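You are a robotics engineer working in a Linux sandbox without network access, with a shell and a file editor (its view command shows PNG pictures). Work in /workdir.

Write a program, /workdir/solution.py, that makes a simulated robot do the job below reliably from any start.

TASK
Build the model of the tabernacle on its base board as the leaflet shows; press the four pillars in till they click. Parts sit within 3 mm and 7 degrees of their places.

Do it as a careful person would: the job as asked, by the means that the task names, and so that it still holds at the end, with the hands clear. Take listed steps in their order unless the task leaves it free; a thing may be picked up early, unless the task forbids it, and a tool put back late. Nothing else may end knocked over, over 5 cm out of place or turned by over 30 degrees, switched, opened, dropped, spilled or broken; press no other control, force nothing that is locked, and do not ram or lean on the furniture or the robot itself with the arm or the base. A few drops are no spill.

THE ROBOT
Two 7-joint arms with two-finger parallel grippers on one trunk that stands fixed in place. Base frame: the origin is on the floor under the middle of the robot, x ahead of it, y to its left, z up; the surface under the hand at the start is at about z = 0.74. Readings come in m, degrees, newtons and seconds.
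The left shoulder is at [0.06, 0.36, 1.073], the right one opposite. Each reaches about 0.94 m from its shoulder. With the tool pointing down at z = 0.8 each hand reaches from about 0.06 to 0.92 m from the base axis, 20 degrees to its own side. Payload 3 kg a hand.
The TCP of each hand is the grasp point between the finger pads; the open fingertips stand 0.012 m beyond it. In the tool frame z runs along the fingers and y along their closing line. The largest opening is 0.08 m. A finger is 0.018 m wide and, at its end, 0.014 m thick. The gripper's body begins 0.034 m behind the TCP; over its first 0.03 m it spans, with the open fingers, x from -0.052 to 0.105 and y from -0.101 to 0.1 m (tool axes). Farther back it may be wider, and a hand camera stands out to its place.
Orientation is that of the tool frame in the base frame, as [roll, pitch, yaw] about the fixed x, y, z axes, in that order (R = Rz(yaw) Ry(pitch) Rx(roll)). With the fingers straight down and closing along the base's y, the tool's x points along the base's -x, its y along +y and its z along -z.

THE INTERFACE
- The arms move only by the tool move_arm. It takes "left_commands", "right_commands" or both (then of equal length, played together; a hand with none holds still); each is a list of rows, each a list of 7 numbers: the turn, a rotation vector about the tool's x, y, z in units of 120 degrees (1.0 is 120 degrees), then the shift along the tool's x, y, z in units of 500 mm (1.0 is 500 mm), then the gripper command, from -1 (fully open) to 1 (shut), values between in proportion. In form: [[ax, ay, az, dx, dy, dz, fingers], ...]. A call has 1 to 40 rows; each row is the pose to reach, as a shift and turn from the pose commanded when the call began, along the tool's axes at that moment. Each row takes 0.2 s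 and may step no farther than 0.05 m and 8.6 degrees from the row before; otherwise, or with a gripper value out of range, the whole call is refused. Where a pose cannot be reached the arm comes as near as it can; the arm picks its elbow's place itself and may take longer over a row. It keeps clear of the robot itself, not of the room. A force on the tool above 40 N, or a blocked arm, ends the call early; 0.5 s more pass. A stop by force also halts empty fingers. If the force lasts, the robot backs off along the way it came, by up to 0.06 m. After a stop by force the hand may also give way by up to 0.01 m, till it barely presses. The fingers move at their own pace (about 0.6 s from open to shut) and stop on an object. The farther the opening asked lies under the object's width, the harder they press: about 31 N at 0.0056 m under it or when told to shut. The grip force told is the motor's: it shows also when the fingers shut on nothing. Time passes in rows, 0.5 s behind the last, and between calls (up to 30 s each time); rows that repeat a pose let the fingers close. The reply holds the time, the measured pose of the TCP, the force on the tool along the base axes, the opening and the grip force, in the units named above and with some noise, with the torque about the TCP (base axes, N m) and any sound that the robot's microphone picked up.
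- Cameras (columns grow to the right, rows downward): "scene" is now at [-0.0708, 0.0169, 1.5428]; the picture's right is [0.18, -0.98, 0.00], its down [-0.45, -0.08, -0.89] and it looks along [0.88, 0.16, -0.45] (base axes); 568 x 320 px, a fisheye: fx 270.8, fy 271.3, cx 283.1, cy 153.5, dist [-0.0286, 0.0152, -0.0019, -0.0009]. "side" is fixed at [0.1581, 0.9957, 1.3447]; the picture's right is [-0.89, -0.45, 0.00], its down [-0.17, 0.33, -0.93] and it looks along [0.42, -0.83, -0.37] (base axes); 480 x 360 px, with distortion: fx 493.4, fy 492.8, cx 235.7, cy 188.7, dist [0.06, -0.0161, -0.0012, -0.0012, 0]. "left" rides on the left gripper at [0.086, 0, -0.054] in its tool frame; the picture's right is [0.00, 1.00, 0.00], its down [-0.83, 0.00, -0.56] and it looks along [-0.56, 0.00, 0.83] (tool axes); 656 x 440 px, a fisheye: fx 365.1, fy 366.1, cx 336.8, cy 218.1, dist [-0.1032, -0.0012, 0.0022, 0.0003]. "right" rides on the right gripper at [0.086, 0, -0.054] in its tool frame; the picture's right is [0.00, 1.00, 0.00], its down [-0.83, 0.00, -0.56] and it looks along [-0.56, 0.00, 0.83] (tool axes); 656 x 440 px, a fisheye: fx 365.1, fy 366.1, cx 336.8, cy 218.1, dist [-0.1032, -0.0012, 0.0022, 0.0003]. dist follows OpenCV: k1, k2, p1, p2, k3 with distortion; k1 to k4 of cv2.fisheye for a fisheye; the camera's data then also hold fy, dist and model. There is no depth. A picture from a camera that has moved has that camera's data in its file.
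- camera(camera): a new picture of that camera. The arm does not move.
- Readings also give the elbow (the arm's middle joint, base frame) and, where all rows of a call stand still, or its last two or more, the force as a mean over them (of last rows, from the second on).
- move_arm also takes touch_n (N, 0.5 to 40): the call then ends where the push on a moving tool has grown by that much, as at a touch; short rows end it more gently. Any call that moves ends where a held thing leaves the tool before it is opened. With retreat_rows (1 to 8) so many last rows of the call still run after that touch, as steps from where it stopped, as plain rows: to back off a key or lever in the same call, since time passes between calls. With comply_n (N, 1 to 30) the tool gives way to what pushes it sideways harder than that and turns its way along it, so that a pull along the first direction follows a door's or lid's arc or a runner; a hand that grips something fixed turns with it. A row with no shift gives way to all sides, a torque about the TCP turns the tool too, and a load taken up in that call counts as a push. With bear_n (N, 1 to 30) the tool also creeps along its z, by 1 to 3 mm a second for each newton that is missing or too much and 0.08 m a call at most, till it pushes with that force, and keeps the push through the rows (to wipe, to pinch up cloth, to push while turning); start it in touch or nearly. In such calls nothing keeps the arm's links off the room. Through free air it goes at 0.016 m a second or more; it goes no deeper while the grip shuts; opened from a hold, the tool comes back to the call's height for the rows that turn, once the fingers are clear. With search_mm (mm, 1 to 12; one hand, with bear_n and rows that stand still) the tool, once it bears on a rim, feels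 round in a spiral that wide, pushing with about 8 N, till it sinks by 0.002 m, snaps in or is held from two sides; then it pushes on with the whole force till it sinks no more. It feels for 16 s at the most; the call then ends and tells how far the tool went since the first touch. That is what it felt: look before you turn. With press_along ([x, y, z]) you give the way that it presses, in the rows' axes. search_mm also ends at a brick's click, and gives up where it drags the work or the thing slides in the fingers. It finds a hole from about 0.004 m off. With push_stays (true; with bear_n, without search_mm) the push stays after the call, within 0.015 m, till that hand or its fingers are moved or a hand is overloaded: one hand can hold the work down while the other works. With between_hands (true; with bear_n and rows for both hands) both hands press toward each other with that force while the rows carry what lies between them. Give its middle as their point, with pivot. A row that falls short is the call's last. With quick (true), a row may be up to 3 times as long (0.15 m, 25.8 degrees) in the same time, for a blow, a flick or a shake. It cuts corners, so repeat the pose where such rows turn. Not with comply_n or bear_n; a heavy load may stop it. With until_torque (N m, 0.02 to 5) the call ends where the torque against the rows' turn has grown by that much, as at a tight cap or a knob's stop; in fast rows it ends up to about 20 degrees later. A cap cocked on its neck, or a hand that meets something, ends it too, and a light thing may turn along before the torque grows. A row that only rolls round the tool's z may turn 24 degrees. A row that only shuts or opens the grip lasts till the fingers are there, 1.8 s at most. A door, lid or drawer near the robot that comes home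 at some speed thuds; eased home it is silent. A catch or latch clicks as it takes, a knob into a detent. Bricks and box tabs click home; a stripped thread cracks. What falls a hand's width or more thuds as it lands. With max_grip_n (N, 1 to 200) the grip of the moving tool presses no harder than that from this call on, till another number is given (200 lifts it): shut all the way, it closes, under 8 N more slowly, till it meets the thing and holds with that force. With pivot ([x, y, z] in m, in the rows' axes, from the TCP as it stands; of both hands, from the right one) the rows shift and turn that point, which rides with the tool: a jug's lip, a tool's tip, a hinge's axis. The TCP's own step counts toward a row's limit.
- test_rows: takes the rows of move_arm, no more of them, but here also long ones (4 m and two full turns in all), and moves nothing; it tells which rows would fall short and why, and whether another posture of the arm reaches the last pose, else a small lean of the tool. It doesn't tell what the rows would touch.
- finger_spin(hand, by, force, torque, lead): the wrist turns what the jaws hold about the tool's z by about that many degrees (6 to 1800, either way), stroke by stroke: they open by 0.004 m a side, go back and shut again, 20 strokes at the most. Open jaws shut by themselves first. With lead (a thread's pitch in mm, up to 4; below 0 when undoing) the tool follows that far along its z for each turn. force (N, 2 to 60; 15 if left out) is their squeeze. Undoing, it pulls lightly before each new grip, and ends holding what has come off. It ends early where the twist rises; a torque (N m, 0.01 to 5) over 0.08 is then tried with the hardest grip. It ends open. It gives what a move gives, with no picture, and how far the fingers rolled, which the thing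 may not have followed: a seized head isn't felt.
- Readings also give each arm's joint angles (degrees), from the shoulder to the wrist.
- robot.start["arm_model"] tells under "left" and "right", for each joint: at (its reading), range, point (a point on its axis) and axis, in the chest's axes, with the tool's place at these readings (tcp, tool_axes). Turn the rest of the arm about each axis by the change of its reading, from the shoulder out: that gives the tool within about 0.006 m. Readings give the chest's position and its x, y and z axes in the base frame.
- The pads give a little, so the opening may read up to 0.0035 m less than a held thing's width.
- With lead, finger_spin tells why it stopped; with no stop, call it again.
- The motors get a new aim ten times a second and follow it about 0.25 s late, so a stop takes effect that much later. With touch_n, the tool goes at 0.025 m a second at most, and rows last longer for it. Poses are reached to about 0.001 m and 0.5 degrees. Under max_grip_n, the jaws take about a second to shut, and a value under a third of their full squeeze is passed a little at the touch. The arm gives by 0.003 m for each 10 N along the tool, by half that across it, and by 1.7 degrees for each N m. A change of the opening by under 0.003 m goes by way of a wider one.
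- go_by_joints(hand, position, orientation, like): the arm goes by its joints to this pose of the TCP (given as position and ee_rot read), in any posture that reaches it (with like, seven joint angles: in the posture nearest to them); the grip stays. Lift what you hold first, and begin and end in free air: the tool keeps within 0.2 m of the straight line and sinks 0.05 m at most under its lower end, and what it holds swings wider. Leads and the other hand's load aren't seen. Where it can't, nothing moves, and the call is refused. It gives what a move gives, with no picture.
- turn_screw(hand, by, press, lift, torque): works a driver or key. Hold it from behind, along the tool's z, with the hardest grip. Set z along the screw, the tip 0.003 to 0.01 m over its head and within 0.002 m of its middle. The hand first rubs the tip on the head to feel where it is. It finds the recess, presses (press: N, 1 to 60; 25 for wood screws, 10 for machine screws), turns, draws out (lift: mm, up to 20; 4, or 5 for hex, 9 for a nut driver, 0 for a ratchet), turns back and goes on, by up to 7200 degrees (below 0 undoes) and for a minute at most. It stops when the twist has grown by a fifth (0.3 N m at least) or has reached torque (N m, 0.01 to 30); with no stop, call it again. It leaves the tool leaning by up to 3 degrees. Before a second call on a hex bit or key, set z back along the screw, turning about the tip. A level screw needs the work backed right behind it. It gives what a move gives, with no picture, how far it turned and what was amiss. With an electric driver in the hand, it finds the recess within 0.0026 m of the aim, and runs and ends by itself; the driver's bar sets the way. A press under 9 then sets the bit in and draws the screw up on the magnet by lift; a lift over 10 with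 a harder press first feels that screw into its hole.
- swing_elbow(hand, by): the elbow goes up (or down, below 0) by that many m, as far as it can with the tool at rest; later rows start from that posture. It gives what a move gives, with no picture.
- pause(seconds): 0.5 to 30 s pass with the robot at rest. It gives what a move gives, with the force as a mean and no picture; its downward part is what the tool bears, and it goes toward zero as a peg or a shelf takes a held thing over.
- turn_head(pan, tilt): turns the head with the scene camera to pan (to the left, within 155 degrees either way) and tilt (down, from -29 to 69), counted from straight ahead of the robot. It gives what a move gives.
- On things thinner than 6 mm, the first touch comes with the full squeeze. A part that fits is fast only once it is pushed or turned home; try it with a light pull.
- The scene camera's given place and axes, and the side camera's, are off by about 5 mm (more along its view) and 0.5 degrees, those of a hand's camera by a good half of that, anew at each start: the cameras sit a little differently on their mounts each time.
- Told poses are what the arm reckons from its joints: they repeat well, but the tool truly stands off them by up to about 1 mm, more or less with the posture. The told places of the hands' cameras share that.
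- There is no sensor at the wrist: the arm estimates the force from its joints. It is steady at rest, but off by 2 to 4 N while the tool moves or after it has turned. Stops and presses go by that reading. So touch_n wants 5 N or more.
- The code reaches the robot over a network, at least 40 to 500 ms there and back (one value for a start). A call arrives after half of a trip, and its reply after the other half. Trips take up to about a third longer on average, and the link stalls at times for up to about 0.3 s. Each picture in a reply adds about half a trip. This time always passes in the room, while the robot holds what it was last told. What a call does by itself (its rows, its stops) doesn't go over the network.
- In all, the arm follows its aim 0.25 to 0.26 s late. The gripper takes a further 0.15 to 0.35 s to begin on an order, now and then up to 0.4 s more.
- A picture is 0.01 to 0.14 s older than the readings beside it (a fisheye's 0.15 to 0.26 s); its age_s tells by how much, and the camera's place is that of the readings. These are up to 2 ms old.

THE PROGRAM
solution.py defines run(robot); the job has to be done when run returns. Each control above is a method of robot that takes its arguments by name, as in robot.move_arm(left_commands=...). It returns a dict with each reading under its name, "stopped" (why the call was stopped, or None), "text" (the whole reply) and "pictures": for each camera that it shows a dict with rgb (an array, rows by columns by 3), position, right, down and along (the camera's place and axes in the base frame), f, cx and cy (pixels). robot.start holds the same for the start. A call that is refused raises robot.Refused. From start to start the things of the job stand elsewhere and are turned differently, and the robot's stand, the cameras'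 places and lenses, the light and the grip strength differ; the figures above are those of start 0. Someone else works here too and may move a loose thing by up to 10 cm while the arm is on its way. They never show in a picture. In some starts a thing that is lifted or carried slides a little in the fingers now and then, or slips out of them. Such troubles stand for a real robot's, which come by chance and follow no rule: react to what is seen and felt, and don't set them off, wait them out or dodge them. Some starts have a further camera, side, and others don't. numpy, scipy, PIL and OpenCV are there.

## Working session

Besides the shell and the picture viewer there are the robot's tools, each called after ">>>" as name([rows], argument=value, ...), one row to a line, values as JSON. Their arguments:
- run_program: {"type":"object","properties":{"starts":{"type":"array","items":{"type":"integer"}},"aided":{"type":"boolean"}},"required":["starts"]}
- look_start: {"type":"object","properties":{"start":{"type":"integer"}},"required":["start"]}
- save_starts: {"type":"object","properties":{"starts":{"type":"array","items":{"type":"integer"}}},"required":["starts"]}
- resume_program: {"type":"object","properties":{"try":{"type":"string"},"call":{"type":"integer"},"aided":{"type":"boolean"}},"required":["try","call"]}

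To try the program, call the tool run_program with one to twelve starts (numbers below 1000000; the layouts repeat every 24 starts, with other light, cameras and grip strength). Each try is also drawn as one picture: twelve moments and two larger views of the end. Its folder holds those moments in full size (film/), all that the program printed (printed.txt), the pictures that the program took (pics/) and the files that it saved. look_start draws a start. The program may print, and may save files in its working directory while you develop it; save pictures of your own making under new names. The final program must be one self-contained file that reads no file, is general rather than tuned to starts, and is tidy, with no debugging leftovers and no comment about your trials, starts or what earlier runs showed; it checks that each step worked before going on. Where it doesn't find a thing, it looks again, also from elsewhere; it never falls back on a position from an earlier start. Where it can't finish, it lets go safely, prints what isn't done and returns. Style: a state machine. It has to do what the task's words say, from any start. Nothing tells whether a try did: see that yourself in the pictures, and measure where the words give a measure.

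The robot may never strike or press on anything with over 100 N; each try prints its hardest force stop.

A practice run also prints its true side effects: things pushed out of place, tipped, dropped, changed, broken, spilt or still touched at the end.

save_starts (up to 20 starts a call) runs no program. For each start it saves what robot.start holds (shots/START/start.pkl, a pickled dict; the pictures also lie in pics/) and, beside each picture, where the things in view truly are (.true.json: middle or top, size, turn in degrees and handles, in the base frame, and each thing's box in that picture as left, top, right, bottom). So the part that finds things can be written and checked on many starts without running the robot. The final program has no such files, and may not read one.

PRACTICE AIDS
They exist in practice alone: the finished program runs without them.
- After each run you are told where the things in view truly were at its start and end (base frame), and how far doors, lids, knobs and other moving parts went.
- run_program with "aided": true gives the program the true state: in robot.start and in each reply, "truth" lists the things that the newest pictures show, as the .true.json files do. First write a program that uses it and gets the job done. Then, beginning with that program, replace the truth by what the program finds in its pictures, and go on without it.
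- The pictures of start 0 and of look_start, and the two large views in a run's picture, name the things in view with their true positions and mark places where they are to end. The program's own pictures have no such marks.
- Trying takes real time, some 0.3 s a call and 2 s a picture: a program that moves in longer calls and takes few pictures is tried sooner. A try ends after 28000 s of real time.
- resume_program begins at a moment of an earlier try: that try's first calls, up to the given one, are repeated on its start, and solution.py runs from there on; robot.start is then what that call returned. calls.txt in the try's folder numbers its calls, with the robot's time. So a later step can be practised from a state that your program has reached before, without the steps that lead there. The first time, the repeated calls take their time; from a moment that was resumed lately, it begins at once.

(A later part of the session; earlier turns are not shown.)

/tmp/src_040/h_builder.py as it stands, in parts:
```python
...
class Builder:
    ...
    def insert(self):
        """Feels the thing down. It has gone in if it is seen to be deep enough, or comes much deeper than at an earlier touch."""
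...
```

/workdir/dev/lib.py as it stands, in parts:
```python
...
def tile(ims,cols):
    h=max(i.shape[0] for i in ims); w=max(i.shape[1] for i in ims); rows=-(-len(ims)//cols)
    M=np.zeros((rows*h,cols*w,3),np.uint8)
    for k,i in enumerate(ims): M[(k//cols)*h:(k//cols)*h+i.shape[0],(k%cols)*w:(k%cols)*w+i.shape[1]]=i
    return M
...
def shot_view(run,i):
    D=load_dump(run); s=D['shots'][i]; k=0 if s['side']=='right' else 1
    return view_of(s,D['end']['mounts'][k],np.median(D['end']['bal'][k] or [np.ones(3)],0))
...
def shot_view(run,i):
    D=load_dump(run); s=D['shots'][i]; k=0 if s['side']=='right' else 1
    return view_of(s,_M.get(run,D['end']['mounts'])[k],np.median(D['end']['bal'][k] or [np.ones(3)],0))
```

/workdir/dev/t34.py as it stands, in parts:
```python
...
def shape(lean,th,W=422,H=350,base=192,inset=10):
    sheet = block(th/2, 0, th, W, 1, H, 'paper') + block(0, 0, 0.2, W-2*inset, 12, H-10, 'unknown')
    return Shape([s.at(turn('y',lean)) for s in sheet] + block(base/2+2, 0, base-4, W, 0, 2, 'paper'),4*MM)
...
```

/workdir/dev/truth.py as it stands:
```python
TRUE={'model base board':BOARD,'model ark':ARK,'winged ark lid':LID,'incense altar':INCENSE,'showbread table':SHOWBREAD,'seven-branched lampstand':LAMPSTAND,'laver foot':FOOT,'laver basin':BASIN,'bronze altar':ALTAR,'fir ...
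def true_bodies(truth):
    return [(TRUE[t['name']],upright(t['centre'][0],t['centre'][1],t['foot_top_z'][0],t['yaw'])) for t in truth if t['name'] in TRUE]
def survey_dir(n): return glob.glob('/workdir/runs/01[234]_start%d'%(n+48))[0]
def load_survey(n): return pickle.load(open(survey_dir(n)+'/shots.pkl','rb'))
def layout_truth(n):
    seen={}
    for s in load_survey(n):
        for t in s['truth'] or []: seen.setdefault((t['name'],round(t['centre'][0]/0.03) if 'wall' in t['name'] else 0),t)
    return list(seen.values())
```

View /workdir/v/m.png

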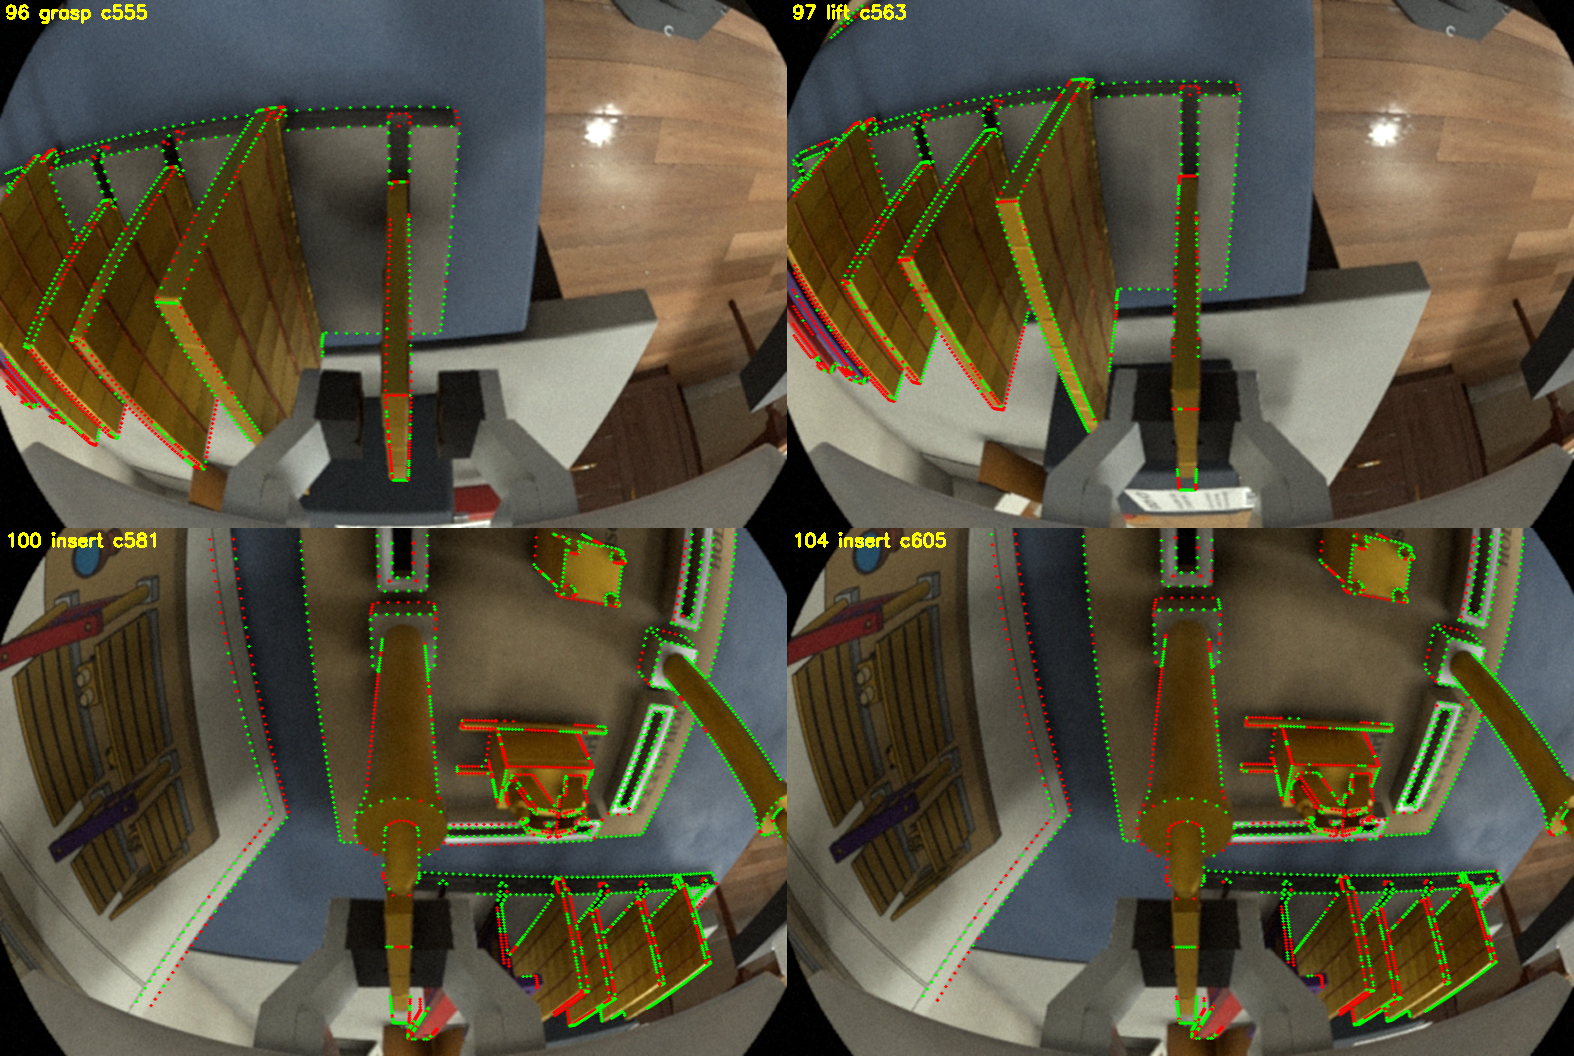

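```bash
cd /workdir; export OMP_NUM_THREADS=1 OPENBLAS_NUM_THREADS=1; cat dev/lib.py; cat dev/pics.py; grep -h "planks" runs/040_start1*/log.txt | awk '{print $3,$5,$7}' | sort | uniq -c | sort -k1nr | head -5; for r in runs/040_start1*; do echo $r $(grep -A6 "^LIFT" $r/log.txt | grep planks | awk '{printf "(%s %s %s) ",$3,$5,$7}'); done
```

```text
import glob,pickle,os,time
_root=os.path.dirname(os.path.dirname(os.path.abspath(__file__)))
for _f in sorted(glob.glob(_root+'/src/*.py')): exec(compile(open(_f).read(),_f,'exec'))
np.set_printoptions(precision=3, suppress=True, linewidth=200)
def pose_of(p,R):
    T=np.eye(4); T[:3,:3]=R; T[:3,3]=p; return T
def view_of(s,mount=np.eye(4),bal=1): return View(s["side"],s["pic"],pose_of(s["p"],s["R"]),s.get("gap",0.08),mount,bal)
def draw(view,outs,poses,sc=2.5,crop=None,gain=1.2):
    im=np.clip(view.rgb*gain,0,255).astype(np.uint8)[...,::-1]
    x0,y0=0,0
    if crop is not None:
        x0,y0,x1,y1=crop; im=cv2.copyMakeBorder(im,300,300,300,300,0)[y0+300:y1+300,x0+300:x1+300]
    im=cv2.resize(im,None,fx=sc,fy=sc,interpolation=cv2.INTER_CUBIC)
    for o,P in zip(outs,poses):
        if not len(o.index): continue
        px=view.project(apply(P,o.points)); m=o.misses(inverse(view.pose)@P)
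        for p,w,mm in zip(px,o.weight,m):
            c=(0,255,0) if (w>0 and abs(mm)<1) else (0,0,255)
            cv2.circle(im,tuple(int(round(v*16)) for v in (p-[x0,y0]+0.5)*sc-0.5),16,c,-1,cv2.LINE_AA,4)
    return im
def tile(ims,cols):
    h=max(i.shape[0] for i in ims); w=max(i.shape[1] for i in ims); rows=-(-len(ims)//cols)
    M=np.zeros((rows*h,cols*w,3),np.uint8)
    for k,i in enumerate(ims): M[(k//cols)*h:(k//cols)*h+i.shape[0],(k%cols)*w:(k%cols)*w+i.shape[1]]=i
    return M
def repoint(solids,origin):
    # sample points of a re-dimensioned shape
    E=[[(a,b) for a,b,*_ in s.edges()] for s in solids]
    A=np.array([E[int(i)][int(n)][0] for i,n,_ in origin]); B=np.array([E[int(i)][int(n)][1] for i,n,_ in origin])
    return A+(B-A)*origin[:,2:3]
exec(open(_root+'/dev/truth.py').read())
KINDS={k.name:k for k in (BOARD,RACK,HOLDER,LEAFLET,PILLAR)+FURNITURE+WALLS+CURTAINS}
_D={}
def load_dump(run):
    if run not in _D:
        d=pickle.load(open(('/workdir/runs/'+run)+'/dump.pkl','rb'))
        for s in d['shots']: s['pic']['rgb']=cv2.imdecode(s['pic']['rgb'],1)
        _D[run]=d
    return _D[run]
def place_of(t,seat):
    return min((Goal(seat.spot@turn('z',y),t.host,seat.depth,seat) for y in np.arange(0,360,360/t.kind.turns)),key=lambda g:apart(g.pose,t.pose)[1])
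def scene_of(d):
    sc=Scene(); seats=leaflet_seats()
    if d['low'] is None: return sc
    sc.low,sc.high=d['low'],d['high']; sc.room=Boxes(*d['room']); sc.unknown=Boxes.of([])
    c=sc.room.frames[0,:3,3]*1e3; h=sc.room.halves[0]*1e3
    sc.table=Body(Shape(block(c[0],c[1],2*h[0],2*h[1],c[2]-h[2],c[2]+h[2],'table'),1.0),np.eye(4))
    sc.things[:]=[Thing(KINDS[t[0]],t[1]) for t in d['things']]
    for t,(k,p,h,s,home,det) in zip(sc.things,d['things']):
        t.host=None if h is None else sc.things[h]; t.home=home; t.detours=det
    for t,(k,p,h,s,home,det) in zip(sc.things,d['things']):
        if s is not None: t.place=place_of(t,seats[s])
    return sc
def shot_view(run,i):
    D=load_dump(run); s=D['shots'][i]; k=0 if s['side']=='right' else 1
    return view_of(s,D['end']['mounts'][k],np.median(D['end']['bal'][k] or [np.ones(3)],0))
_M=pickle.load(open('/workdir/dev/mounts.pkl','rb')) if os.path.exists('/workdir/dev/mounts.pkl') else {}
def shot_view(run,i):
    D=load_dump(run); s=D['shots'][i]; k=0 if s['side']=='right' else 1
    return view_of(s,_M.get(run,D['end']['mounts'])[k],np.median(D['end']['bal'][k] or [np.ones(3)],0))
# pics.py run "indices" [cols] [scale] [o] : montage of dumped shots; o = overlay the model as known AFTER that shot
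import sys; sys.path.insert(0,'dev')
from lib import *
run=sys.argv[1]; D=load_dump(run); idx=list(eval(sys.argv[2]+',')); idx=[i for x in idx for i in (x if hasattr(x,'__iter__') else [x])]
cols=int(sys.argv[3]) if len(sys.argv)>3 else 3; sc_=float(sys.argv[4]) if len(sys.argv)>4 else 1; ims=[]
for i in idx:
    if i>=len(D['shots']): break
    v=shot_view(run,i); s=D['shots'][i]; outs=[];poses=[]
    if len(sys.argv)>5:
        st=s['state'] if sys.argv[5]=='b' else (D['shots'][i+1]['state'] if i+1<len(D['shots']) else D['end']); sc=scene_of(st); B=[t.body for t in sc.present()]
        if st['held'] is not None: B.append(Body(sc.things[st['move']['thing']].kind.shape,v.tool@st['held']))
        for b in B: outs.append(Outline(v,b,[x for x in B if x is not b]+[v.hand,sc.table]).search(b.pose,2)); poses.append(b.pose)
    im=np.ascontiguousarray(draw(v,outs,poses,sc_)); cv2.putText(im,'%d %s c%d'%(i,s['tag'],s['call']),(5,18),0,0.6,(0,255,255),2); ims.append(im)
cv2.imwrite('v/m.png',tile(ims,cols))
    220 0.0 0.0 0.0
     57   
      3 0.4 0.0 0.0
      2 -0.2 -0.2 0.0
      2 -0.2 0.3 0.0
runs/040_start140 (0.4 0.0 0.0) (-1.0 -0.2 0.0) (0.4 -0.2 0.0) (-0.7 0.0 0.5)
runs/040_start141 (-0.2 -0.2 0.0) (0.4 0.0 0.0) (0.6 -0.2 0.0) (-0.4 0.5 0.0) (-0.9 0.0 0.5)
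runs/040_start142 (-0.2 -0.3 0.0) (0.0 0.0 0.0) (0.2 -0.2 0.0) (-0.6 0.2 0.0) (1.0 -0.5 0.0)
runs/040_start143 (2.1 -0.5 -0.5) (-0.6 0.5 0.0) (0.4 0.0 0.0) (0.4 -0.5 0.0) (0.0 0.0 0.0)
runs/040_start144 (-0.6 0.5 0.0) (-1.3 0.3 0.5) (-0.2 0.2 0.0) (-0.4 0.0 0.0) (0.4 -1.3 0.0)
runs/040_start145 (-2.0 3.7 0.0)
runs/040_start146 (0.4 0.5 0.0) (-0.5 0.3 0.5) (0.4 0.3 0.0) (0.4 -0.5 0.0) (0.2 -0.5 0.0)
runs/040_start147 (0.8 0.0 0.0) (-1.0 0.3 0.0) (0.0 0.0 0.0) (0.2 0.0 0.0) (-0.2 0.3 0.0)
runs/040_start148 (0.4 -0.0 0.0) (0.0 0.0 0.0) (-1.2 0.0 0.0) (0.2 0.0 0.0) (0.0 -0.8 0.0)
runs/040_start149 (0.8 0.5 0.0) (-0.2 0.5 0.0) (-0.8 -0.3 0.0) (-0.2 0.3 0.0) (-0.2 -0.2 0.0)
runs/040_start150 (-0.3 0.3 0.5) (-0.8 -0.2 0.0) (-0.6 0.2 0.0) (-0.4 0.3 0.0) (-0.4 -0.5 0.0)
runs/040_start151 (0.4 -0.0 0.0) (0.6 0.0 0.0) (-0.6 -0.2 0.0) (-0.4 1.0 0.0) (-0.4 -0.3 0.0) (0.4 0.5 0.0)
```

```bash
cd /workdir; export OMP_NUM_THREADS=1 OPENBLAS_NUM_THREADS=1; awk 'NR>553' runs/040_start145/log.txt | grep "planks x\|feel\|SETBACK" | grep -v "x 0.0 z 0.0 tilt 0.0" | cut -c1-70 | head -70; python3 - <<'E'
import sys; sys.path.insert(0,'dev')
from lib import *
ims=[]
for i in (96,97,98,100,102,106):
    v=shot_view('040_start145',i); im=np.clip(v.rgb*1.7,0,255).astype(np.uint8)[100:440,280:385,::-1]
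    ims.append(cv2.resize(im,None,fx=2.5,fy=2.5,interpolation=cv2.INTER_CUBIC))
cv2.imwrite('v/m.png',tile(ims,6))
E
```

```text
   planks x -2.0 z 3.7 tilt 0.0
   feel -> [ 0.9 -0.3 14.4] F [0.1 0.5 5.1] gap 4.6
   feel -> [ 1.1 -1.3 12.6] F [-2.   0.   0.6] gap 4.6
   planks x 1.4 z 1.2 tilt 0.0
   feel -> [ 0.3 -0.5 13.7] F [ 0.1 -1.   2.1] gap 4.6
   feel -> [-0.  -2.3 12.8] F [-0.4 -0.6 -0.7] gap 4.6
   feel -> [-0.1 -0.2 13.2] F [1.3 1.1 1.4] gap 4.6
   feel -> [ 0.4  1.3 13. ] F [-0.3 -0.5 -0.8] gap 4.6
   feel -> [-0.2 -0.1 13. ] F [ 1.  -0.8  1.6] gap 4.6
   feel -> [ 1.  -0.2 12.8] F [-0.4 -0.7 -0.6] gap 4.6
   feel -> [ 0.3  0.4 13.3] F [-0.1  1.2  2.2] gap 4.6
   planks x 0.8 z 0.5 tilt 0.0
   feel -> [-0.5  0.1 12.8] F [ 1.8 -1.   0.4] gap 4.6
   feel -> [ 0.5  0.1 13.4] F [-1.4  1.   1.5] gap 4.6
   feel -> [ 0.3 -2.6 13.2] F [-1.3 -1.5 -0.8] gap 4.6
   feel -> [-0.1  0.5 13.3] F [-1.2  0.   0.6] gap 4.6
   feel -> [ 0.6  2.5 13.2] F [-0.6 -0.8  0.4] gap 4.6
   feel -> [-0.3  0.4 13.1] F [1.4 0.5 1.1] gap 4.6
   feel -> [ 0.6 -2.3 12.9] F [-1.  -0.7  0.6] gap 4.6
   feel -> [-0.3  0.6 13.1] F [ 0.6  1.1 -1.1] gap 4.6
   feel -> [-0.5  1.6 12.6] F [-1.2  0.9  1.4] gap 4.6
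   feel -> [ 0.3  0.3 13.3] F [0.  0.6 0.6] gap 4.6
   feel -> [-0.3 -1.5 12.6] F [0.7 0.2 0.4] gap 4.6
   feel -> [-0.1 -0.1 13.3] F [2.2 0.4 0.6] gap 4.6
   feel -> [ 0.9  1.5 12.8] F [-0.5  0.5 -0.1] gap 4.6
SETBACK a move ended early: the short wall does not go in
   planks x 2.8 z 0.0 tilt 0.0
   feel -> [ 0.4  0.3 12.9] F [-1.5  0.1  1.2] gap 4.6
   feel -> [ 0.3 -0.4 12.6] F [-1.5 -0.6  1.5] gap 4.6
   feel -> [-0.2  0.  13.4] F [-0.5  1.2 -0.4] gap 4.6
   feel -> [ 0.5 -2.4 11.7] F [-0.4 -1.   1.5] gap 4.6
   feel -> [ 0.2 -0.4 12.6] F [ 0.6  0.5 -0.5] gap 4.6
   feel -> [ 0.5  1.3 12.6] F [-0.3  1.5  0.3] gap 4.6
   feel -> [-0.1 -0.8 12.7] F [ 0.5 -1.  -0.4] gap 4.6
   feel -> [ 0.9 -0.1 12.1] F [-1.4 -0.7  0. ] gap 4.6
   feel -> [-0.5  0.5 12.5] F [-0.8 -0.4  1.7] gap 4.6
   feel -> [-0.  -2.6 10.9] F [ 1.2 -2.2  1.2] gap 4.6
   feel -> [ 0.8  1.9 12.6] F [-0.6 -0.5 -0.2] gap 4.6
   feel -> [-0.2 -0.1 12.7] F [-0.2 -0.4  1.3] gap 4.6
   feel -> [ 0.7 -3.1 11.1] F [-0.8 -3.6  1.6] gap 4.6
   feel -> [-0.4  1.2 12.3] F [ 0.  -0.5 -0.3] gap 4.6
   feel -> [-0.2 -1.8 12. ] F [ 0.9 -0.2  0.7] gap 4.6
   feel -> [ 0.1 -0.2 12.6] F [-0.6  1.   1.1] gap 4.6
   feel -> [ 0.7  1.3 12.2] F [-0.5  1.2  2.3] gap 4.6
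SETBACK a move ended early: the short wall does not go in
   feel -> [-0.3 -0.4 10.6] F [-0.2  0.7  2.8] gap 4.6
   feel -> [ 0.7 -0.1  6. ] F [-0.1 -0.2 -0.4] gap 4.6
   feel -> [ 0.4 -1.2  6. ] F [-0.3 -0.3  0.6] gap 4.6
   feel -> [0.3 1.8 5.7] F [ 1.  -0.9 -0.7] gap 4.6
   feel -> [ 1.6 -0.2  6.2] F [-0.3  0.   1. ] gap 4.6
   feel -> [-1.2  0.5  5.8] F [0.3 0.6 1. ] gap 4.6
   feel -> [-0.4 -2.2  5.9] F [-1.  -0.7  0.8] gap 4.6
   feel -> [0.  2.2 5.5] F [-0.6  0.4  0.5] gap 4.6
   planks x -0.8 z 0.0 tilt 0.0
   feel -> [ 0.6 -1.8  5.4] F [-0.4 -0.1 -0.4] gap 4.6
   feel -> [-0.3  1.6  5.3] F [ 0.4 -1.5  1.8] gap 4.6
   planks x -0.6 z -0.0 tilt 0.0
   feel -> [-0.4 -1.5  5. ] F [-0.9  0.3  0.1] gap 4.6
   feel -> [1.3 1.  4.9] F [0.3 1.2 0.3] gap 4.6
SETBACK a move ended early: the short wall does not go in
   planks x -2.2 z 0.5 tilt 0.0
   feel -> [ 0.3 -0.9 11.9] F [-0.8 -0.7  0.2] gap 4.6
   feel -> [ 0.2 -0.4  4.9] F [ 0.5  0.9 -0.7] gap 4.6
   feel -> [ 0.  -1.4  5.1] F [-0.2 -0.3  0.3] gap 4.6
   feel -> [0.2 1.5 4.8] F [0.7 0.7 0.7] gap 4.6
   feel -> [ 1.5 -0.4  4.6] F [-1.   0.   0.3] gap 4.6
   feel -> [-0.7  0.4  4.4] F [-0.9 -0.3  0.5] gap 4.6
   planks x -1.2 z -0.3 tilt 0.0
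   feel -> [-0.1 -2.5  4.3] F [-1.4 -0.5  0.5] gap 4.6
   feel -> [0.5 2.5 4.4] F [-0.4 -0.3  0.4] gap 4.6
```

View /workdir/v/m.png

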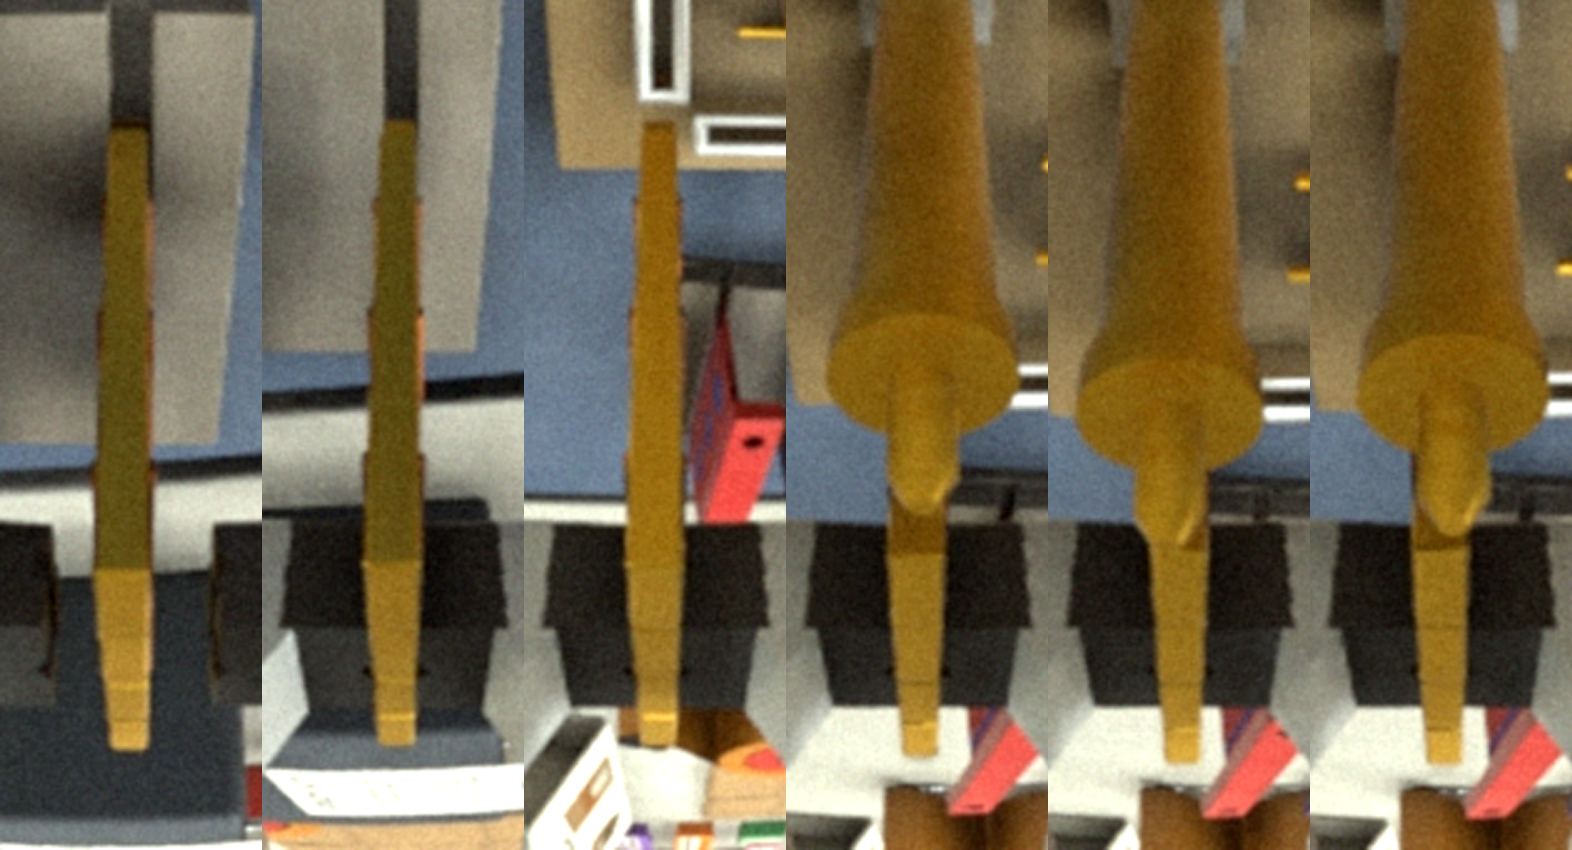

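```bash
cd /workdir; export OMP_NUM_THREADS=1 OPENBLAS_NUM_THREADS=1; grep -n "CHOOSE call 734" -A75 runs/040_start140/log.txt | grep -v "stopped" | cut -c1-130; grep -n "CHOOSE call 912" -A30 runs/040_start151/log.txt | cut -c1-170; cat src/e_scene.py | sed -n 150,268p
```

```text
777:CHOOSE call 734 t 1177
778-  => right short wall ASIDE cost 6.3 slant 25 open 56/78 at [693.5 134.2 756. ] to [585.5 119.4 745.7] (0s)
779-APPROACH call 734 t 1177
780-   pic 130 call 742
781-   fit short wall hand r5 q0.80 [-0.4  0.9  0.3] [-0.3 -0.4  0. ] n156
782-   fit long wall hand r2 q0.68 [ 0.4 -0.   0.4] [ 0.  -0.   0.1] n128
783-   fit long wall hand r2 q0.67 [ 0.4 -0.   0.4] [ 0.1 -0.   0.1] n128
784-   fit long wall hand r2 q0.09 [ 0.3 -0.  -0. ] [0.7 0.  0.3] n199
785-   fit long wall hand r2 q0.12 [0.3 0.1 0.1] [-0.5 -0.   0.1] n153
786-GRASP call 742 t 1212
787-   pic 131 call 746
788-   fit short wall hand r2 q0.78 [0.3 0.4 0.3] [-1.7  0.4 -0. ] n133
789-   shut 55.0 for 56.0
790-LIFT call 750 t 1224
791-CARRY call 750 t 1224
792-   pic 132 call 758
793-   fit panel rack  r2 q0.61 [-1.9  1.5  0.4] [ 0.1 -0.   1.2] n48
794-   fit panel rack  r1 q0.60 [-1.9  1.4  0.4] [ 0.1 -0.   1.1] n48
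795-   fit panel rack  r4 q0.65 [-2.1 -0.5  0.4] [-0.   0.   3.3] n45
796-   fit short wall hand r2 q0.57 [ 0.7 -0.   0.5] [ 0.1  0.4 -0.4] n91
797-   fit short wall hand r4 q0.66 [ 0.2 -0.1  1.2] [ 0.2  1.1 -0.4] n92
798-   fit short wall hand r4 q0.58 [-2.2 -0.1  0. ] [ 0.2 -0.4 -0.5] n109
799-   fit short wall hand r4 q0.49 [0.3 0.1 2.4] [-0.  -1.3 -0. ] n110
800-   fit short wall hand r4 q0.49 [1.1 0.  2.5] [ 0.  -3.  -0.1] n98
801-   fit short wall  r2 q0.56 [-0.6 -0.3 -0.3] [0.2 0.3 4.2] n91
802-ALIGN call 758 t 1236
803-   feel -> [-0.1 -0.1 10.6] F [ 1.1  0.1 -0.9] gap 55.0
804-   pic 133 call 762
805-   fit panel rack  r2 q0.74 [ 0.5 -1.5  0. ] [-0.   0.  -0.2] n18
806-   fit short wall hand r2 q0.57 [-0.1 -0.   0.1] [ 0.1  0.1 -0.2] n64
807-   fit short wall hand r4 q0.64 [ 0.1 -0.1  2.1] [ 0.1 -1.8 -0.3] n64
808-   fit short wall hand r4 q0.64 [-2.4 -0.   1. ] [ 0.1 -1.8 -0.3] n88
809-   fit short wall hand r4 q0.48 [-0.4 -0.1 -0.6] [-0.   6.1  0.2] n85
810-   fit short wall hand r4 q0.61 [-0.7 -0.2  0.6] [ 0.2  1.1 -0.3] n69
811-   fit short wall  r2 q0.60 [-0.3 -0.2 -0. ] [ 0.1  0.4 -1.3] n72
812-INSERT call 762 t 1241
814-   feel -> [ 0.1  0.1 10.7] F [-0.5  0.4  2.5] gap 55.0
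815-   pic 134 call 766
816-   fit panel rack  r2 q0.73 [ 1.1  0.5 -0.1] [ 0.  -0.  -0.2] n15
817-   fit short wall hand r2 q0.58 [-0.1  0.   0.2] [ 0.1  0.2 -0.4] n70
818-   fit short wall hand r4 q0.67 [ 1.5 -0.1  1.8] [ 0.2 -0.3 -0.6] n95
819-   fit short wall hand r4 q0.66 [-2.  -0.   0.6] [ 0.2 -1.2 -0.5] n93
820-   fit short wall hand r4 q0.55 [0.3 0.1 2.2] [ 0.  -1.2 -0.2] n71
821-   fit short wall hand r4 q0.62 [0.1 0.1 2. ] [ 0.  -1.6 -0.2] n68
822-   fit short wall  r2 q0.63 [-0.1 -0.2 -0.1] [ 0.1  0.6 -3.4] n71
823-ALIGN call 767 t 1248
824-   feel -> [ 0.2  0.4 11.6] F [-0.5 -0.3  0.1] gap 55.0
825-   pic 135 call 771
826-   fit panel rack  r2 q0.70 [-0.8  0.4  0.1] [0.  0.  0.2] n15
827-   fit short wall hand r2 q0.58 [-0.1 -0.   0.1] [ 0.1  0.2 -0.3] n68
828-   fit short wall hand r4 q0.64 [ 1.3 -0.2  1.8] [ 0.2 -0.2 -0.5] n96
829-   fit short wall hand r4 q0.66 [-2.2 -0.1  0.7] [ 0.1 -1.3 -0.4] n90
830-   fit short wall hand r4 q0.52 [-0.6  0.   1.8] [ 0.  -1.1 -0.1] n72
831-   fit short wall hand r4 q0.61 [0.1 0.  2.2] [ 0.  -2.  -0.1] n68
832-   fit short wall  r2 q0.60 [-0.3 -0.1  0. ] [0.1 0.4 0.9] n69
833-INSERT call 771 t 1252
835-   feel -> [ 0.1 -1.  10.8] F [-0.2  0.8  1.4] gap 55.0
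836-   pic 136 call 775
837-   fit panel rack  r2 q0.65 [-0.1 -0.2  0. ] [-0.   0.   0.3] n12
838-   fit short wall hand r2 q0.58 [-0.2  0.   0.1] [ 0.1  0.1 -0.3] n67
839-   fit short wall hand r4 q0.67 [ 1.4 -0.1  1.9] [ 0.2 -0.4 -0.5] n91
840-   fit short wall hand r4 q0.64 [-2.2 -0.   0.7] [ 0.1 -1.3 -0.4] n90
841-   fit short wall hand r4 q0.59 [ 0.4 -0.1 -0.5] [ 0.1  5.9 -0. ] n79
842-   fit short wall hand r4 q0.61 [-0.2  0.   1.8] [ 0.1 -1.5 -0.2] n66
843-   fit short wall  r2 q0.55 [-0.2 -0.1  0.1] [0.1 0.2 1.6] n67
844-ALIGN call 776 t 1258
845-   feel -> [-0.  -0.2 11.1] F [-0.6  0.3  0. ] gap 55.0
846-   pic 137 call 780
847-   fit panel rack  r2 q0.69 [ 0.8 -1.1 -0. ] [-0. -0.  0.] n14
848-   fit short wall hand r2 q0.57 [ 0.  -0.   0.2] [ 0.1  0.3 -0.3] n67
849-   fit short wall hand r4 q0.62 [ 1.4 -0.2  1.8] [ 0.2 -0.1 -0.5] n96
850-   fit short wall hand r4 q0.66 [-2.  -0.1  0.5] [ 0.2 -1.2 -0.4] n90
851-   fit short wall hand r4 q0.60 [ 2.3 -0.1  2.4] [ 0.1  0.6 -0.2] n69
852-   fit short wall hand r4 q0.65 [-0.4 -0.1  1.2] [ 0.1 -0.4 -0.3] n67
939:CHOOSE call 912 t 1350
940-  => left purple veil seat cost 4.5 slant 15 open 14/17 at [752.7  85.9 745.6] to [ 711.8 -124.6  773.8] (0s)
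941-APPROACH call 912 t 1350
942-   pic 158 call 920
943-   fit panel rack  r5 q0.91 [-0.5  0.8 -0.1] [ 0. -0. -0.] n551
944-   fit purple veil hand r2 q0.75 [-0.2  0.2 -0.1] [ 0.3 -0.   0. ] n139
945-   fit purple veil hand r2 q0.12 [-0.1 -0.1 -0.1] [ 1.2 -0.  -0.1] n127
946-   fit purple veil hand r2 q0.07 [-0.4 -0.  -0.1] [-0.5 -0.  -0.1] n130
947-   fit purple veil hand r2 q0.76 [-0.2  0.2 -0.1] [-0.1 -0.   0. ] n139
948-   fit red screen hand r2 q0.80 [ 0.1 -0.3 -0.2] [-3.7 -0.  -0.1] n105
949-   fit red screen hand r2 q0.80 [ 0.1 -0.3 -0.2] [-3.7 -0.  -0.1] n105
950-   fit red screen hand r2 q0.80 [ 0.1 -0.4 -0.1] [ 0.2 -0.  -0.1] n106
951-   fit red screen hand r2 q0.08 [ 0.1  0.1 -0. ] [-0.9  0.  -0.1] n127
952-SETBACK the purple veil does not stand as it was seen
953-CHOOSE call 920 t 1364
954-SETBACK no way is found to fit the red screen
955-FINISH call 920 t 1364
        return seated.quality > max(0.25, best_fit(views, body, others, IN_HOST * (1, 1, 6, 2, 2, 2), 4).quality - 0.15)

    def likeness(self, views, thing, pose, frame, more):
        """How well the views agree with a thing and all that rides on it at about this pose, or tilted about the frame."""
        with self.supposing(thing, pose):
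            return Fit(views, thing.body, self.bodies([thing]) + more, FALLEN, 4, frame).quality

    def find_table(self, views):
        """Finds the table top. The room's wall stands at its right edge, and unknown things on the table to its left."""
        evidence = [Evidence(view, []) for view in views]
        plans = [Plan(evidence, self.top, [PAINT[paint] for paint in paints]) for paints in (['table'], ['table', 'warm table'])]
        blue, bluish = (plan.patches(cv2.medianBlur(plan.gain, 5) > 0.22) for plan in plans)
        if not blue:
            return False
        outline = np.concatenate(blue + [max(bluish, key=lambda patch: cv2.contourArea(np.float32(patch)))])
        self.low, self.high = outline.min(0), outline.max(0)
        (front, right), (_, left), top = self.low / MM, self.high / MM, self.top / MM
        slab = (front + 260, (left + right) / 2, 520, left - right, top - 30, top)
        self.table = Body(Shape(block(*slab, 'table'), 1.0), np.eye(4))
        self.room = Boxes.of([slab, (front + 200, left + 400, 600, 800, top - 30, top),
                              (600, right - 107, 1600, 200, 0, 2500), (front - 500, right - 70, 740, 200, 0, 2500),
                              (front + 625, 0, 200, 2000, 0, 2500)])
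        plan = Plan(evidence, self.top, [PAINT['paper']])
        beside = (Plan.POINTS[..., 1] > self.high[1] + 0.02) & (Plan.POINTS[..., 0] > self.low[0] - 0.02) & (plan.count > 0)
        bare = (plan.gain > 0.15) & (plan.light > 0.5 * np.median(np.r_[plan.light[beside], 0]))
        for patch in plan.patches(beside & ~bare):
            low, high = patch.min(0) / MM, patch.max(0) / MM
            self.room += Boxes.of([(*(low + high) / 2, *(high - low), top, top + 100)])
        return bool(np.all(self.high - self.low > (0.15, 0.7)))

    def find_stand(self, views, kind):
        """Finds the board, the rack or the holder, with all that it carries, by its paints, its silhouette and its edges."""
        stand = self.one(kind)
        riders = self.riders(stand) if stand else []
        loads = [(thing.kind, inverse(stand.pose) @ thing.pose) for thing in riders if thing is not stand] if stand else LOADS[kind]
        shape, evidence, (paints, height) = loaded(kind, loads), self.evidence(views, riders), LANDMARKS[kind]
        plan = Plan(evidence, self.top + height * MM, [PAINT[paint] for paint in paints])
        matches = [locate(evidence, shape, place, np.arange(0, 360 / (1 if stand else kind.turns), 8), 0.4 * shape.radius)
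                   for place in plan.peaks(1.2 * shape.radius, 3, self.inside(Plan.POINTS))]
        best = max(matches, key=lambda match: match.gain, default=None)
        if best is None or best.share < 0.15:
            return False
        if not stand:
            stand = Thing(kind, best.pose)
            self.things += [stand] + [Thing(load, best.pose @ spot, stand) for load, spot in loads]
        fits = []
        for yaw in (0, 180) if kind is BOARD else (0,):
            self.move(stand, best.pose @ turn('z', yaw))
            fits.append(Fit(views, stand.body, self.bodies([stand]), ON_TABLE, 8))
        self.move(stand, max(fits, key=lambda fit: fit.quality).pose)
        return True

    def find_leaflet(self, views):
        """Finds the leaflet by its foot: the long line behind the board where the table ends and white paper begins."""
        board, leaflet = self.one(BOARD), self.one(LEAFLET)
        evidence = [Evidence(view, [board.body]) for view in views]
        blue, white = (Plan(evidence, self.top, [PAINT[paint]]).gain > 0.2 for paint in ('table', 'paper'))
        line = Plan.POINTS[np.roll(blue, 1, 0) & np.roll(white, -1, 0) & self.inside(Plan.POINTS, 0.03)]
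        line = line[(line[:, 0] > board.pose[0, 3]) & (np.abs(line[:, 1] - board.pose[1, 3]) < 0.3)]
        if len(line) < 60:
            return False
        line = line[np.abs(line[:, 0] - np.median(line[:, 0])) < 0.012]
        slope, offset = np.polyfit(line[:, 1], line[:, 0], 1)
        middles = np.percentile(line[:, 1], (1, 99)) + np.array([1, -1]) * LEAFLET.shape.high[1]
        bodies = [Body(LEAFLET.shape, upright(offset + slope * y, y, self.top, -np.degrees(slope))) for y in middles]
        fit = max((Fit(views, body, self.bodies([leaflet]), ON_TABLE, 8) for body in bodies), key=lambda fit: fit.quality)
        if fit.quality < 0.3:
            return False
        if leaflet:
            leaflet.pose = fit.pose
        else:
            self.things.append(Thing(LEAFLET, fit.pose))
        return True

    def find_furniture(self, views):
        """Gives each small part that is missing the likeliest of the unexplained patches on the table."""
        missing = [thing for thing in self.things if thing.kind in FURNITURE and thing.pose is None]
        evidence = self.evidence(views)
        paints = {solid.paint for thing in missing for solid in thing.kind.shape.solids} & BRIGHT
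        places = Plan(evidence, self.top + 0.012, paints).peaks(0.03, len(missing) + 4, self.inside(Plan.POINTS, -0.005))
        matches = [(thing, match_upright(evidence, thing.kind.shape, place, thing.kind.yaws(15), 0.016))
                   for thing in missing for place in places]
        for thing, match in sorted(matches, key=lambda pair: -pair[1].gain):
            if match.share < 0.12 or thing.pose is not None:
                continue
            if all(np.linalg.norm(match.pose[:2, 3] - other.pose[:2, 3]) > 0.022 for other in self.present()):
                thing.pose = locate(evidence, thing.kind.shape, match.pose[:3, 3], thing.kind.yaws(15), 0.008).pose

    def strays(self, evidence, kind):
        """The places of unexplained patches with the colours of a kind, on the table and at the height of the board."""
        paints, size = {solid.paint for solid in kind.shape.solids} & BRIGHT, max(0.03, kind.shape.radius)
        plans = [Plan(evidence, self.top + height, paints) for height in (0.008, 0.027)]
        plans[0].gain = np.where(self.over_board(Plan.POINTS), plans[1].gain, plans[0].gain)
        return plans[0].peaks(size, 3, self.inside(Plan.POINTS, -0.005))

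    def over_board(self, points, margin=0.0):
        board = self.one(BOARD).pose
        return np.all(np.abs((points[..., :2] - board[:2, 3]) @ board[:2, :2]) < BOARD.shape.high[:2] + margin, -1)

    def recognise(self, views, thing, near, goals):
        """Finds how a part stands, lies or leans near a place, and whether it is in the host of one of the goals."""
        evidence, others, kind, shape = self.evidence(views), self.bodies(), thing.kind, thing.kind.shape
        matches = [match_turns(evidence, shape, apply(goal.pose, shape.centre), [goal.pose], 2 * MM)[0]
                   for goal in goals if np.linalg.norm(goal.pose[:2, 3] - near[:2]) < 0.1]
        for place in [place for place in self.strays(evidence, kind) if np.linalg.norm((place - near)[:2]) < 0.09][:2]:
            matches += match_fallen(evidence, kind, place)
        matches = sorted((match for match in matches if match.share > 0.12), key=lambda match: -match.gain)
        best = 0.35
        for match in [match for match in matches[:16] if match.gain > 0.6 * matches[0].gain]:
            body = Body(shape, match.pose)
            fit = best_fit(views, body, others, TUMBLED, 3, shift(*body.centre))
            score = fit.quality * (match.gain / matches[0].gain) ** 0.5 + 0.07 * fit.pose[2, 2] + 0.04 * (lean_of(fit.pose) < 8)
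            if score > best:
                best, thing.pose = score, fit.pose
        if thing.pose is not None:
            thing.pose = shift(z=max(0, self.top - apply(thing.pose, shape.corners)[:, 2].min())) @ thing.pose
            thing.host = next((goal.host for goal in goals if goal.holds(thing.pose)), None)
            if not thing.host and lean_of(thing.pose) < 8 and abs(thing.pose[2, 3] - self.top) < 3 * MM:
                thing.pose = upright(*thing.pose[:2, 3], self.top, yaw_of(thing.pose))
```

```bash
cd /workdir; export OMP_NUM_THREADS=1 OPENBLAS_NUM_THREADS=1; sed -n 1,150p src/e_scene.py; python3 dev/pics.py 040_start140 "132,134,138" 3 0.8 o; cp v/m.png v/a.png; python3 dev/pics.py 040_start151 "158" 1 1.3 o; python3 -c "
import cv2,numpy as np
a=cv2.imread('v/a.png');b=cv2.imread('v/m.png');b=cv2.copyMakeBorder(b,0,0,0,a.shape[1]-b.shape[1],0);cv2.imwrite('v/m.png',np.vstack([a,b]))"
```

```text
# ---------------------------------------------------------------- what is known of the scene

ON_TABLE = spread_of((4, 4, 0.7), (0.2, 0.2, 8))
FALLEN = spread_of((3, 3, 1.5), (5, 5, 8))
TUMBLED = spread_of(3, 8)
IN_HOST = spread_of((2, 2, 0.5), (3, 3, 2))
SEATED = spread_of((1, 1, 0.3), (0.4, 0.4, 2))
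IN_RACK = spread_of((1.5, 0.5, 0.5), (2, 0.1, 0.7))
LOADS = {BOARD: [], LEAFLET: [], RACK: list(zip(RACK_LOAD, RACK_SPOTS)), HOLDER: [(PILLAR, spot) for spot in HOLDER_SPOTS]}
BRIGHT = {PAINT[paint] for paint in ('gold', 'bronze', 'flame', 'water', 'red', 'purple')}
LANDMARKS = {BOARD: (['wood'], BOARD_TOP), RACK: (['grey', 'gold', 'red', 'purple'], 30), HOLDER: (['grey', 'gold'], 19)}


class Thing:
    """A thing on the table. Its host is what it stands in, and its place is set once it is known to sit in the model.

    Grips that have failed on it are kept, so that others are tried first.
    """

    def __init__(self, kind, pose, host=None):
        self.kind, self.pose, self.host, self.place = kind, pose, host, None
        self.home, self.detours, self.failed_grips = pose, 0, []

    @property
    def seat(self):
        return self.place and self.place.seat

    @property
    def fallen(self):
        """Whether it is upright neither in a host nor on the table."""
        lean = lean_of(self.pose)
        return lean > 20 if self.host else lean > 5 or abs(self.pose[2, 3] - TABLE_TOP) > 4 * MM

    @property
    def body(self):
        return Body(self.kind.shape, self.pose)

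    @property
    def boxes(self):
        return self.kind.boxes.at(self.pose)

    @property
    def root(self):
        return self.host.root if self.host else self

    def rides_on(self, other):
        return self is other or (self.host is not None and self.host.rides_on(other))


def groove_of(rack, pose):
    """The groove of the rack in which a panel stands, and the panel's turn about it from plumb."""
    groove = min((rack.pose @ spot for spot in RACK_SPOTS), key=lambda groove: apart(groove, pose)[0])
    _, across, up = groove[:3, :3].T @ pose[:3, 1]
    return groove, np.degrees(np.arctan(up / across))


class Scene:
    """The table, the fixed things round it and the things on it. A thing that is lost or in a hand has no pose."""

    def __init__(self):
        self.top, self.low, self.high, self.things = TABLE_TOP, None, None, []
        self.table, self.room = None, Boxes.of([])
        self.unknown = Boxes.of([(800, 0, 600, 1600, 0, TABLE_TOP / MM + 100)])

    def all(self, kind):
        return [thing for thing in self.things if thing.kind is kind]

    def one(self, kind):
        return next(iter(self.all(kind)), None)

    def present(self, without=()):
        return [thing for thing in self.things if thing.pose is not None and thing not in without]

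    def waiting(self, kind):
        return [thing for thing in self.present() if thing.kind is kind and not thing.seat]

    def fallen(self):
        return [thing for thing in self.present() if thing.kind not in LOADS and thing.fallen]

    def riders(self, thing):
        return [other for other in self.present() if other.rides_on(thing)]

    def bodies(self, without=()):
        return [thing.body for thing in self.present(without)] + [self.table]

    def obstacles(self, without=()):
        placed = (thing.boxes if thing.kind is LEAFLET else thing.boxes.columns() for thing in self.present(without))
        return sum(placed, self.room + self.unknown)

    def move(self, thing, pose):
        """Gives a thing a new pose, and all that rides on it with it."""
        change = nudge(six_of(pose @ inverse(thing.pose)))
        for other in self.riders(thing):
            other.pose = change @ other.pose

    @contextlib.contextmanager
    def supposing(self, thing, pose):
        before = [(other, other.pose) for other in self.riders(thing)]
        self.move(thing, pose)
        yield
        for other, pose in before:
            other.pose = pose

    def inside(self, points, margin=0.0):
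        return np.all((points[..., :2] > self.low + margin) & (points[..., :2] < self.high - margin), -1)

    def evidence(self, views, without=()):
        bodies = self.bodies(without)
        return [Evidence(view, bodies) for view in views]

    def confirm(self, views, thing, reach=5, more=()):
        """Refines the pose of a thing, and first that of what it stands in; says whether it is seen about there."""
        if thing.host and not self.confirm(views, thing.host, reach, more) and thing.host.host is None:
            return False
        return self.refine(views, thing, reach, more)

    def refine(self, views, thing, reach=5, more=()):
        """Refines the pose of one thing; a panel may lean either way in its groove of the rack."""
        kind, start, others = thing.kind, thing.place.pose if thing.place else thing.pose, self.bodies([thing]) + list(more)
        if thing.host and thing.host.kind is RACK:
            groove, lean = groove_of(thing.host, start)
            starts = [about(groove, 'x', by - lean) @ start for by in ((lean, 0, -4, 4) if reach > 3 else (lean,))]
            fit = max((Fit(views, Body(kind.shape, pose), others, IN_RACK, 2.5, groove) for pose in starts), key=lambda fit: fit.quality)
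        elif thing.host:
            fit = best_fit(views, Body(kind.shape, start), others, SEATED if thing.place else IN_HOST, reach)
        elif thing.fallen:
            fit = best_fit(views, thing.body, others, FALLEN, reach, shift(*thing.body.centre))
        else:
            if kind in FURNITURE and reach > 3:
                yaws = yaw_of(start) + kind.yaws(15 if kind.round else 9) - (0 if kind.round else 180 / kind.turns)
                match = locate(self.evidence(views, [thing]), kind.shape, start[:3, 3], yaws, 0.012)
                if match.share < 0.1:
                    return False
                start, reach = match.pose, 2.5
            fit = best_fit(views, Body(kind.shape, start), others, ON_TABLE, reach)
        if thing.place and fit.hidden:
            return True
        if fit.quality > 0.25:
            self.move(thing, fit.pose)
        return fit.quality > 0.25

    def sits(self, views, thing, pose):
        """Whether the views show a thing at this pose in its seat about as well as at any pose near it, or hide it there."""
        body, others = Body(thing.kind.shape, pose), self.bodies([thing])
        seated = Fit(views, body, others, SEATED, 1.8)
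        if seated.quality > 0.6 or seated.hidden:
            return True
        return seated.quality > max(0.25, best_fit(views, body, others, IN_HOST * (1, 1, 6, 2, 2, 2), 4).quality - 0.15)
```

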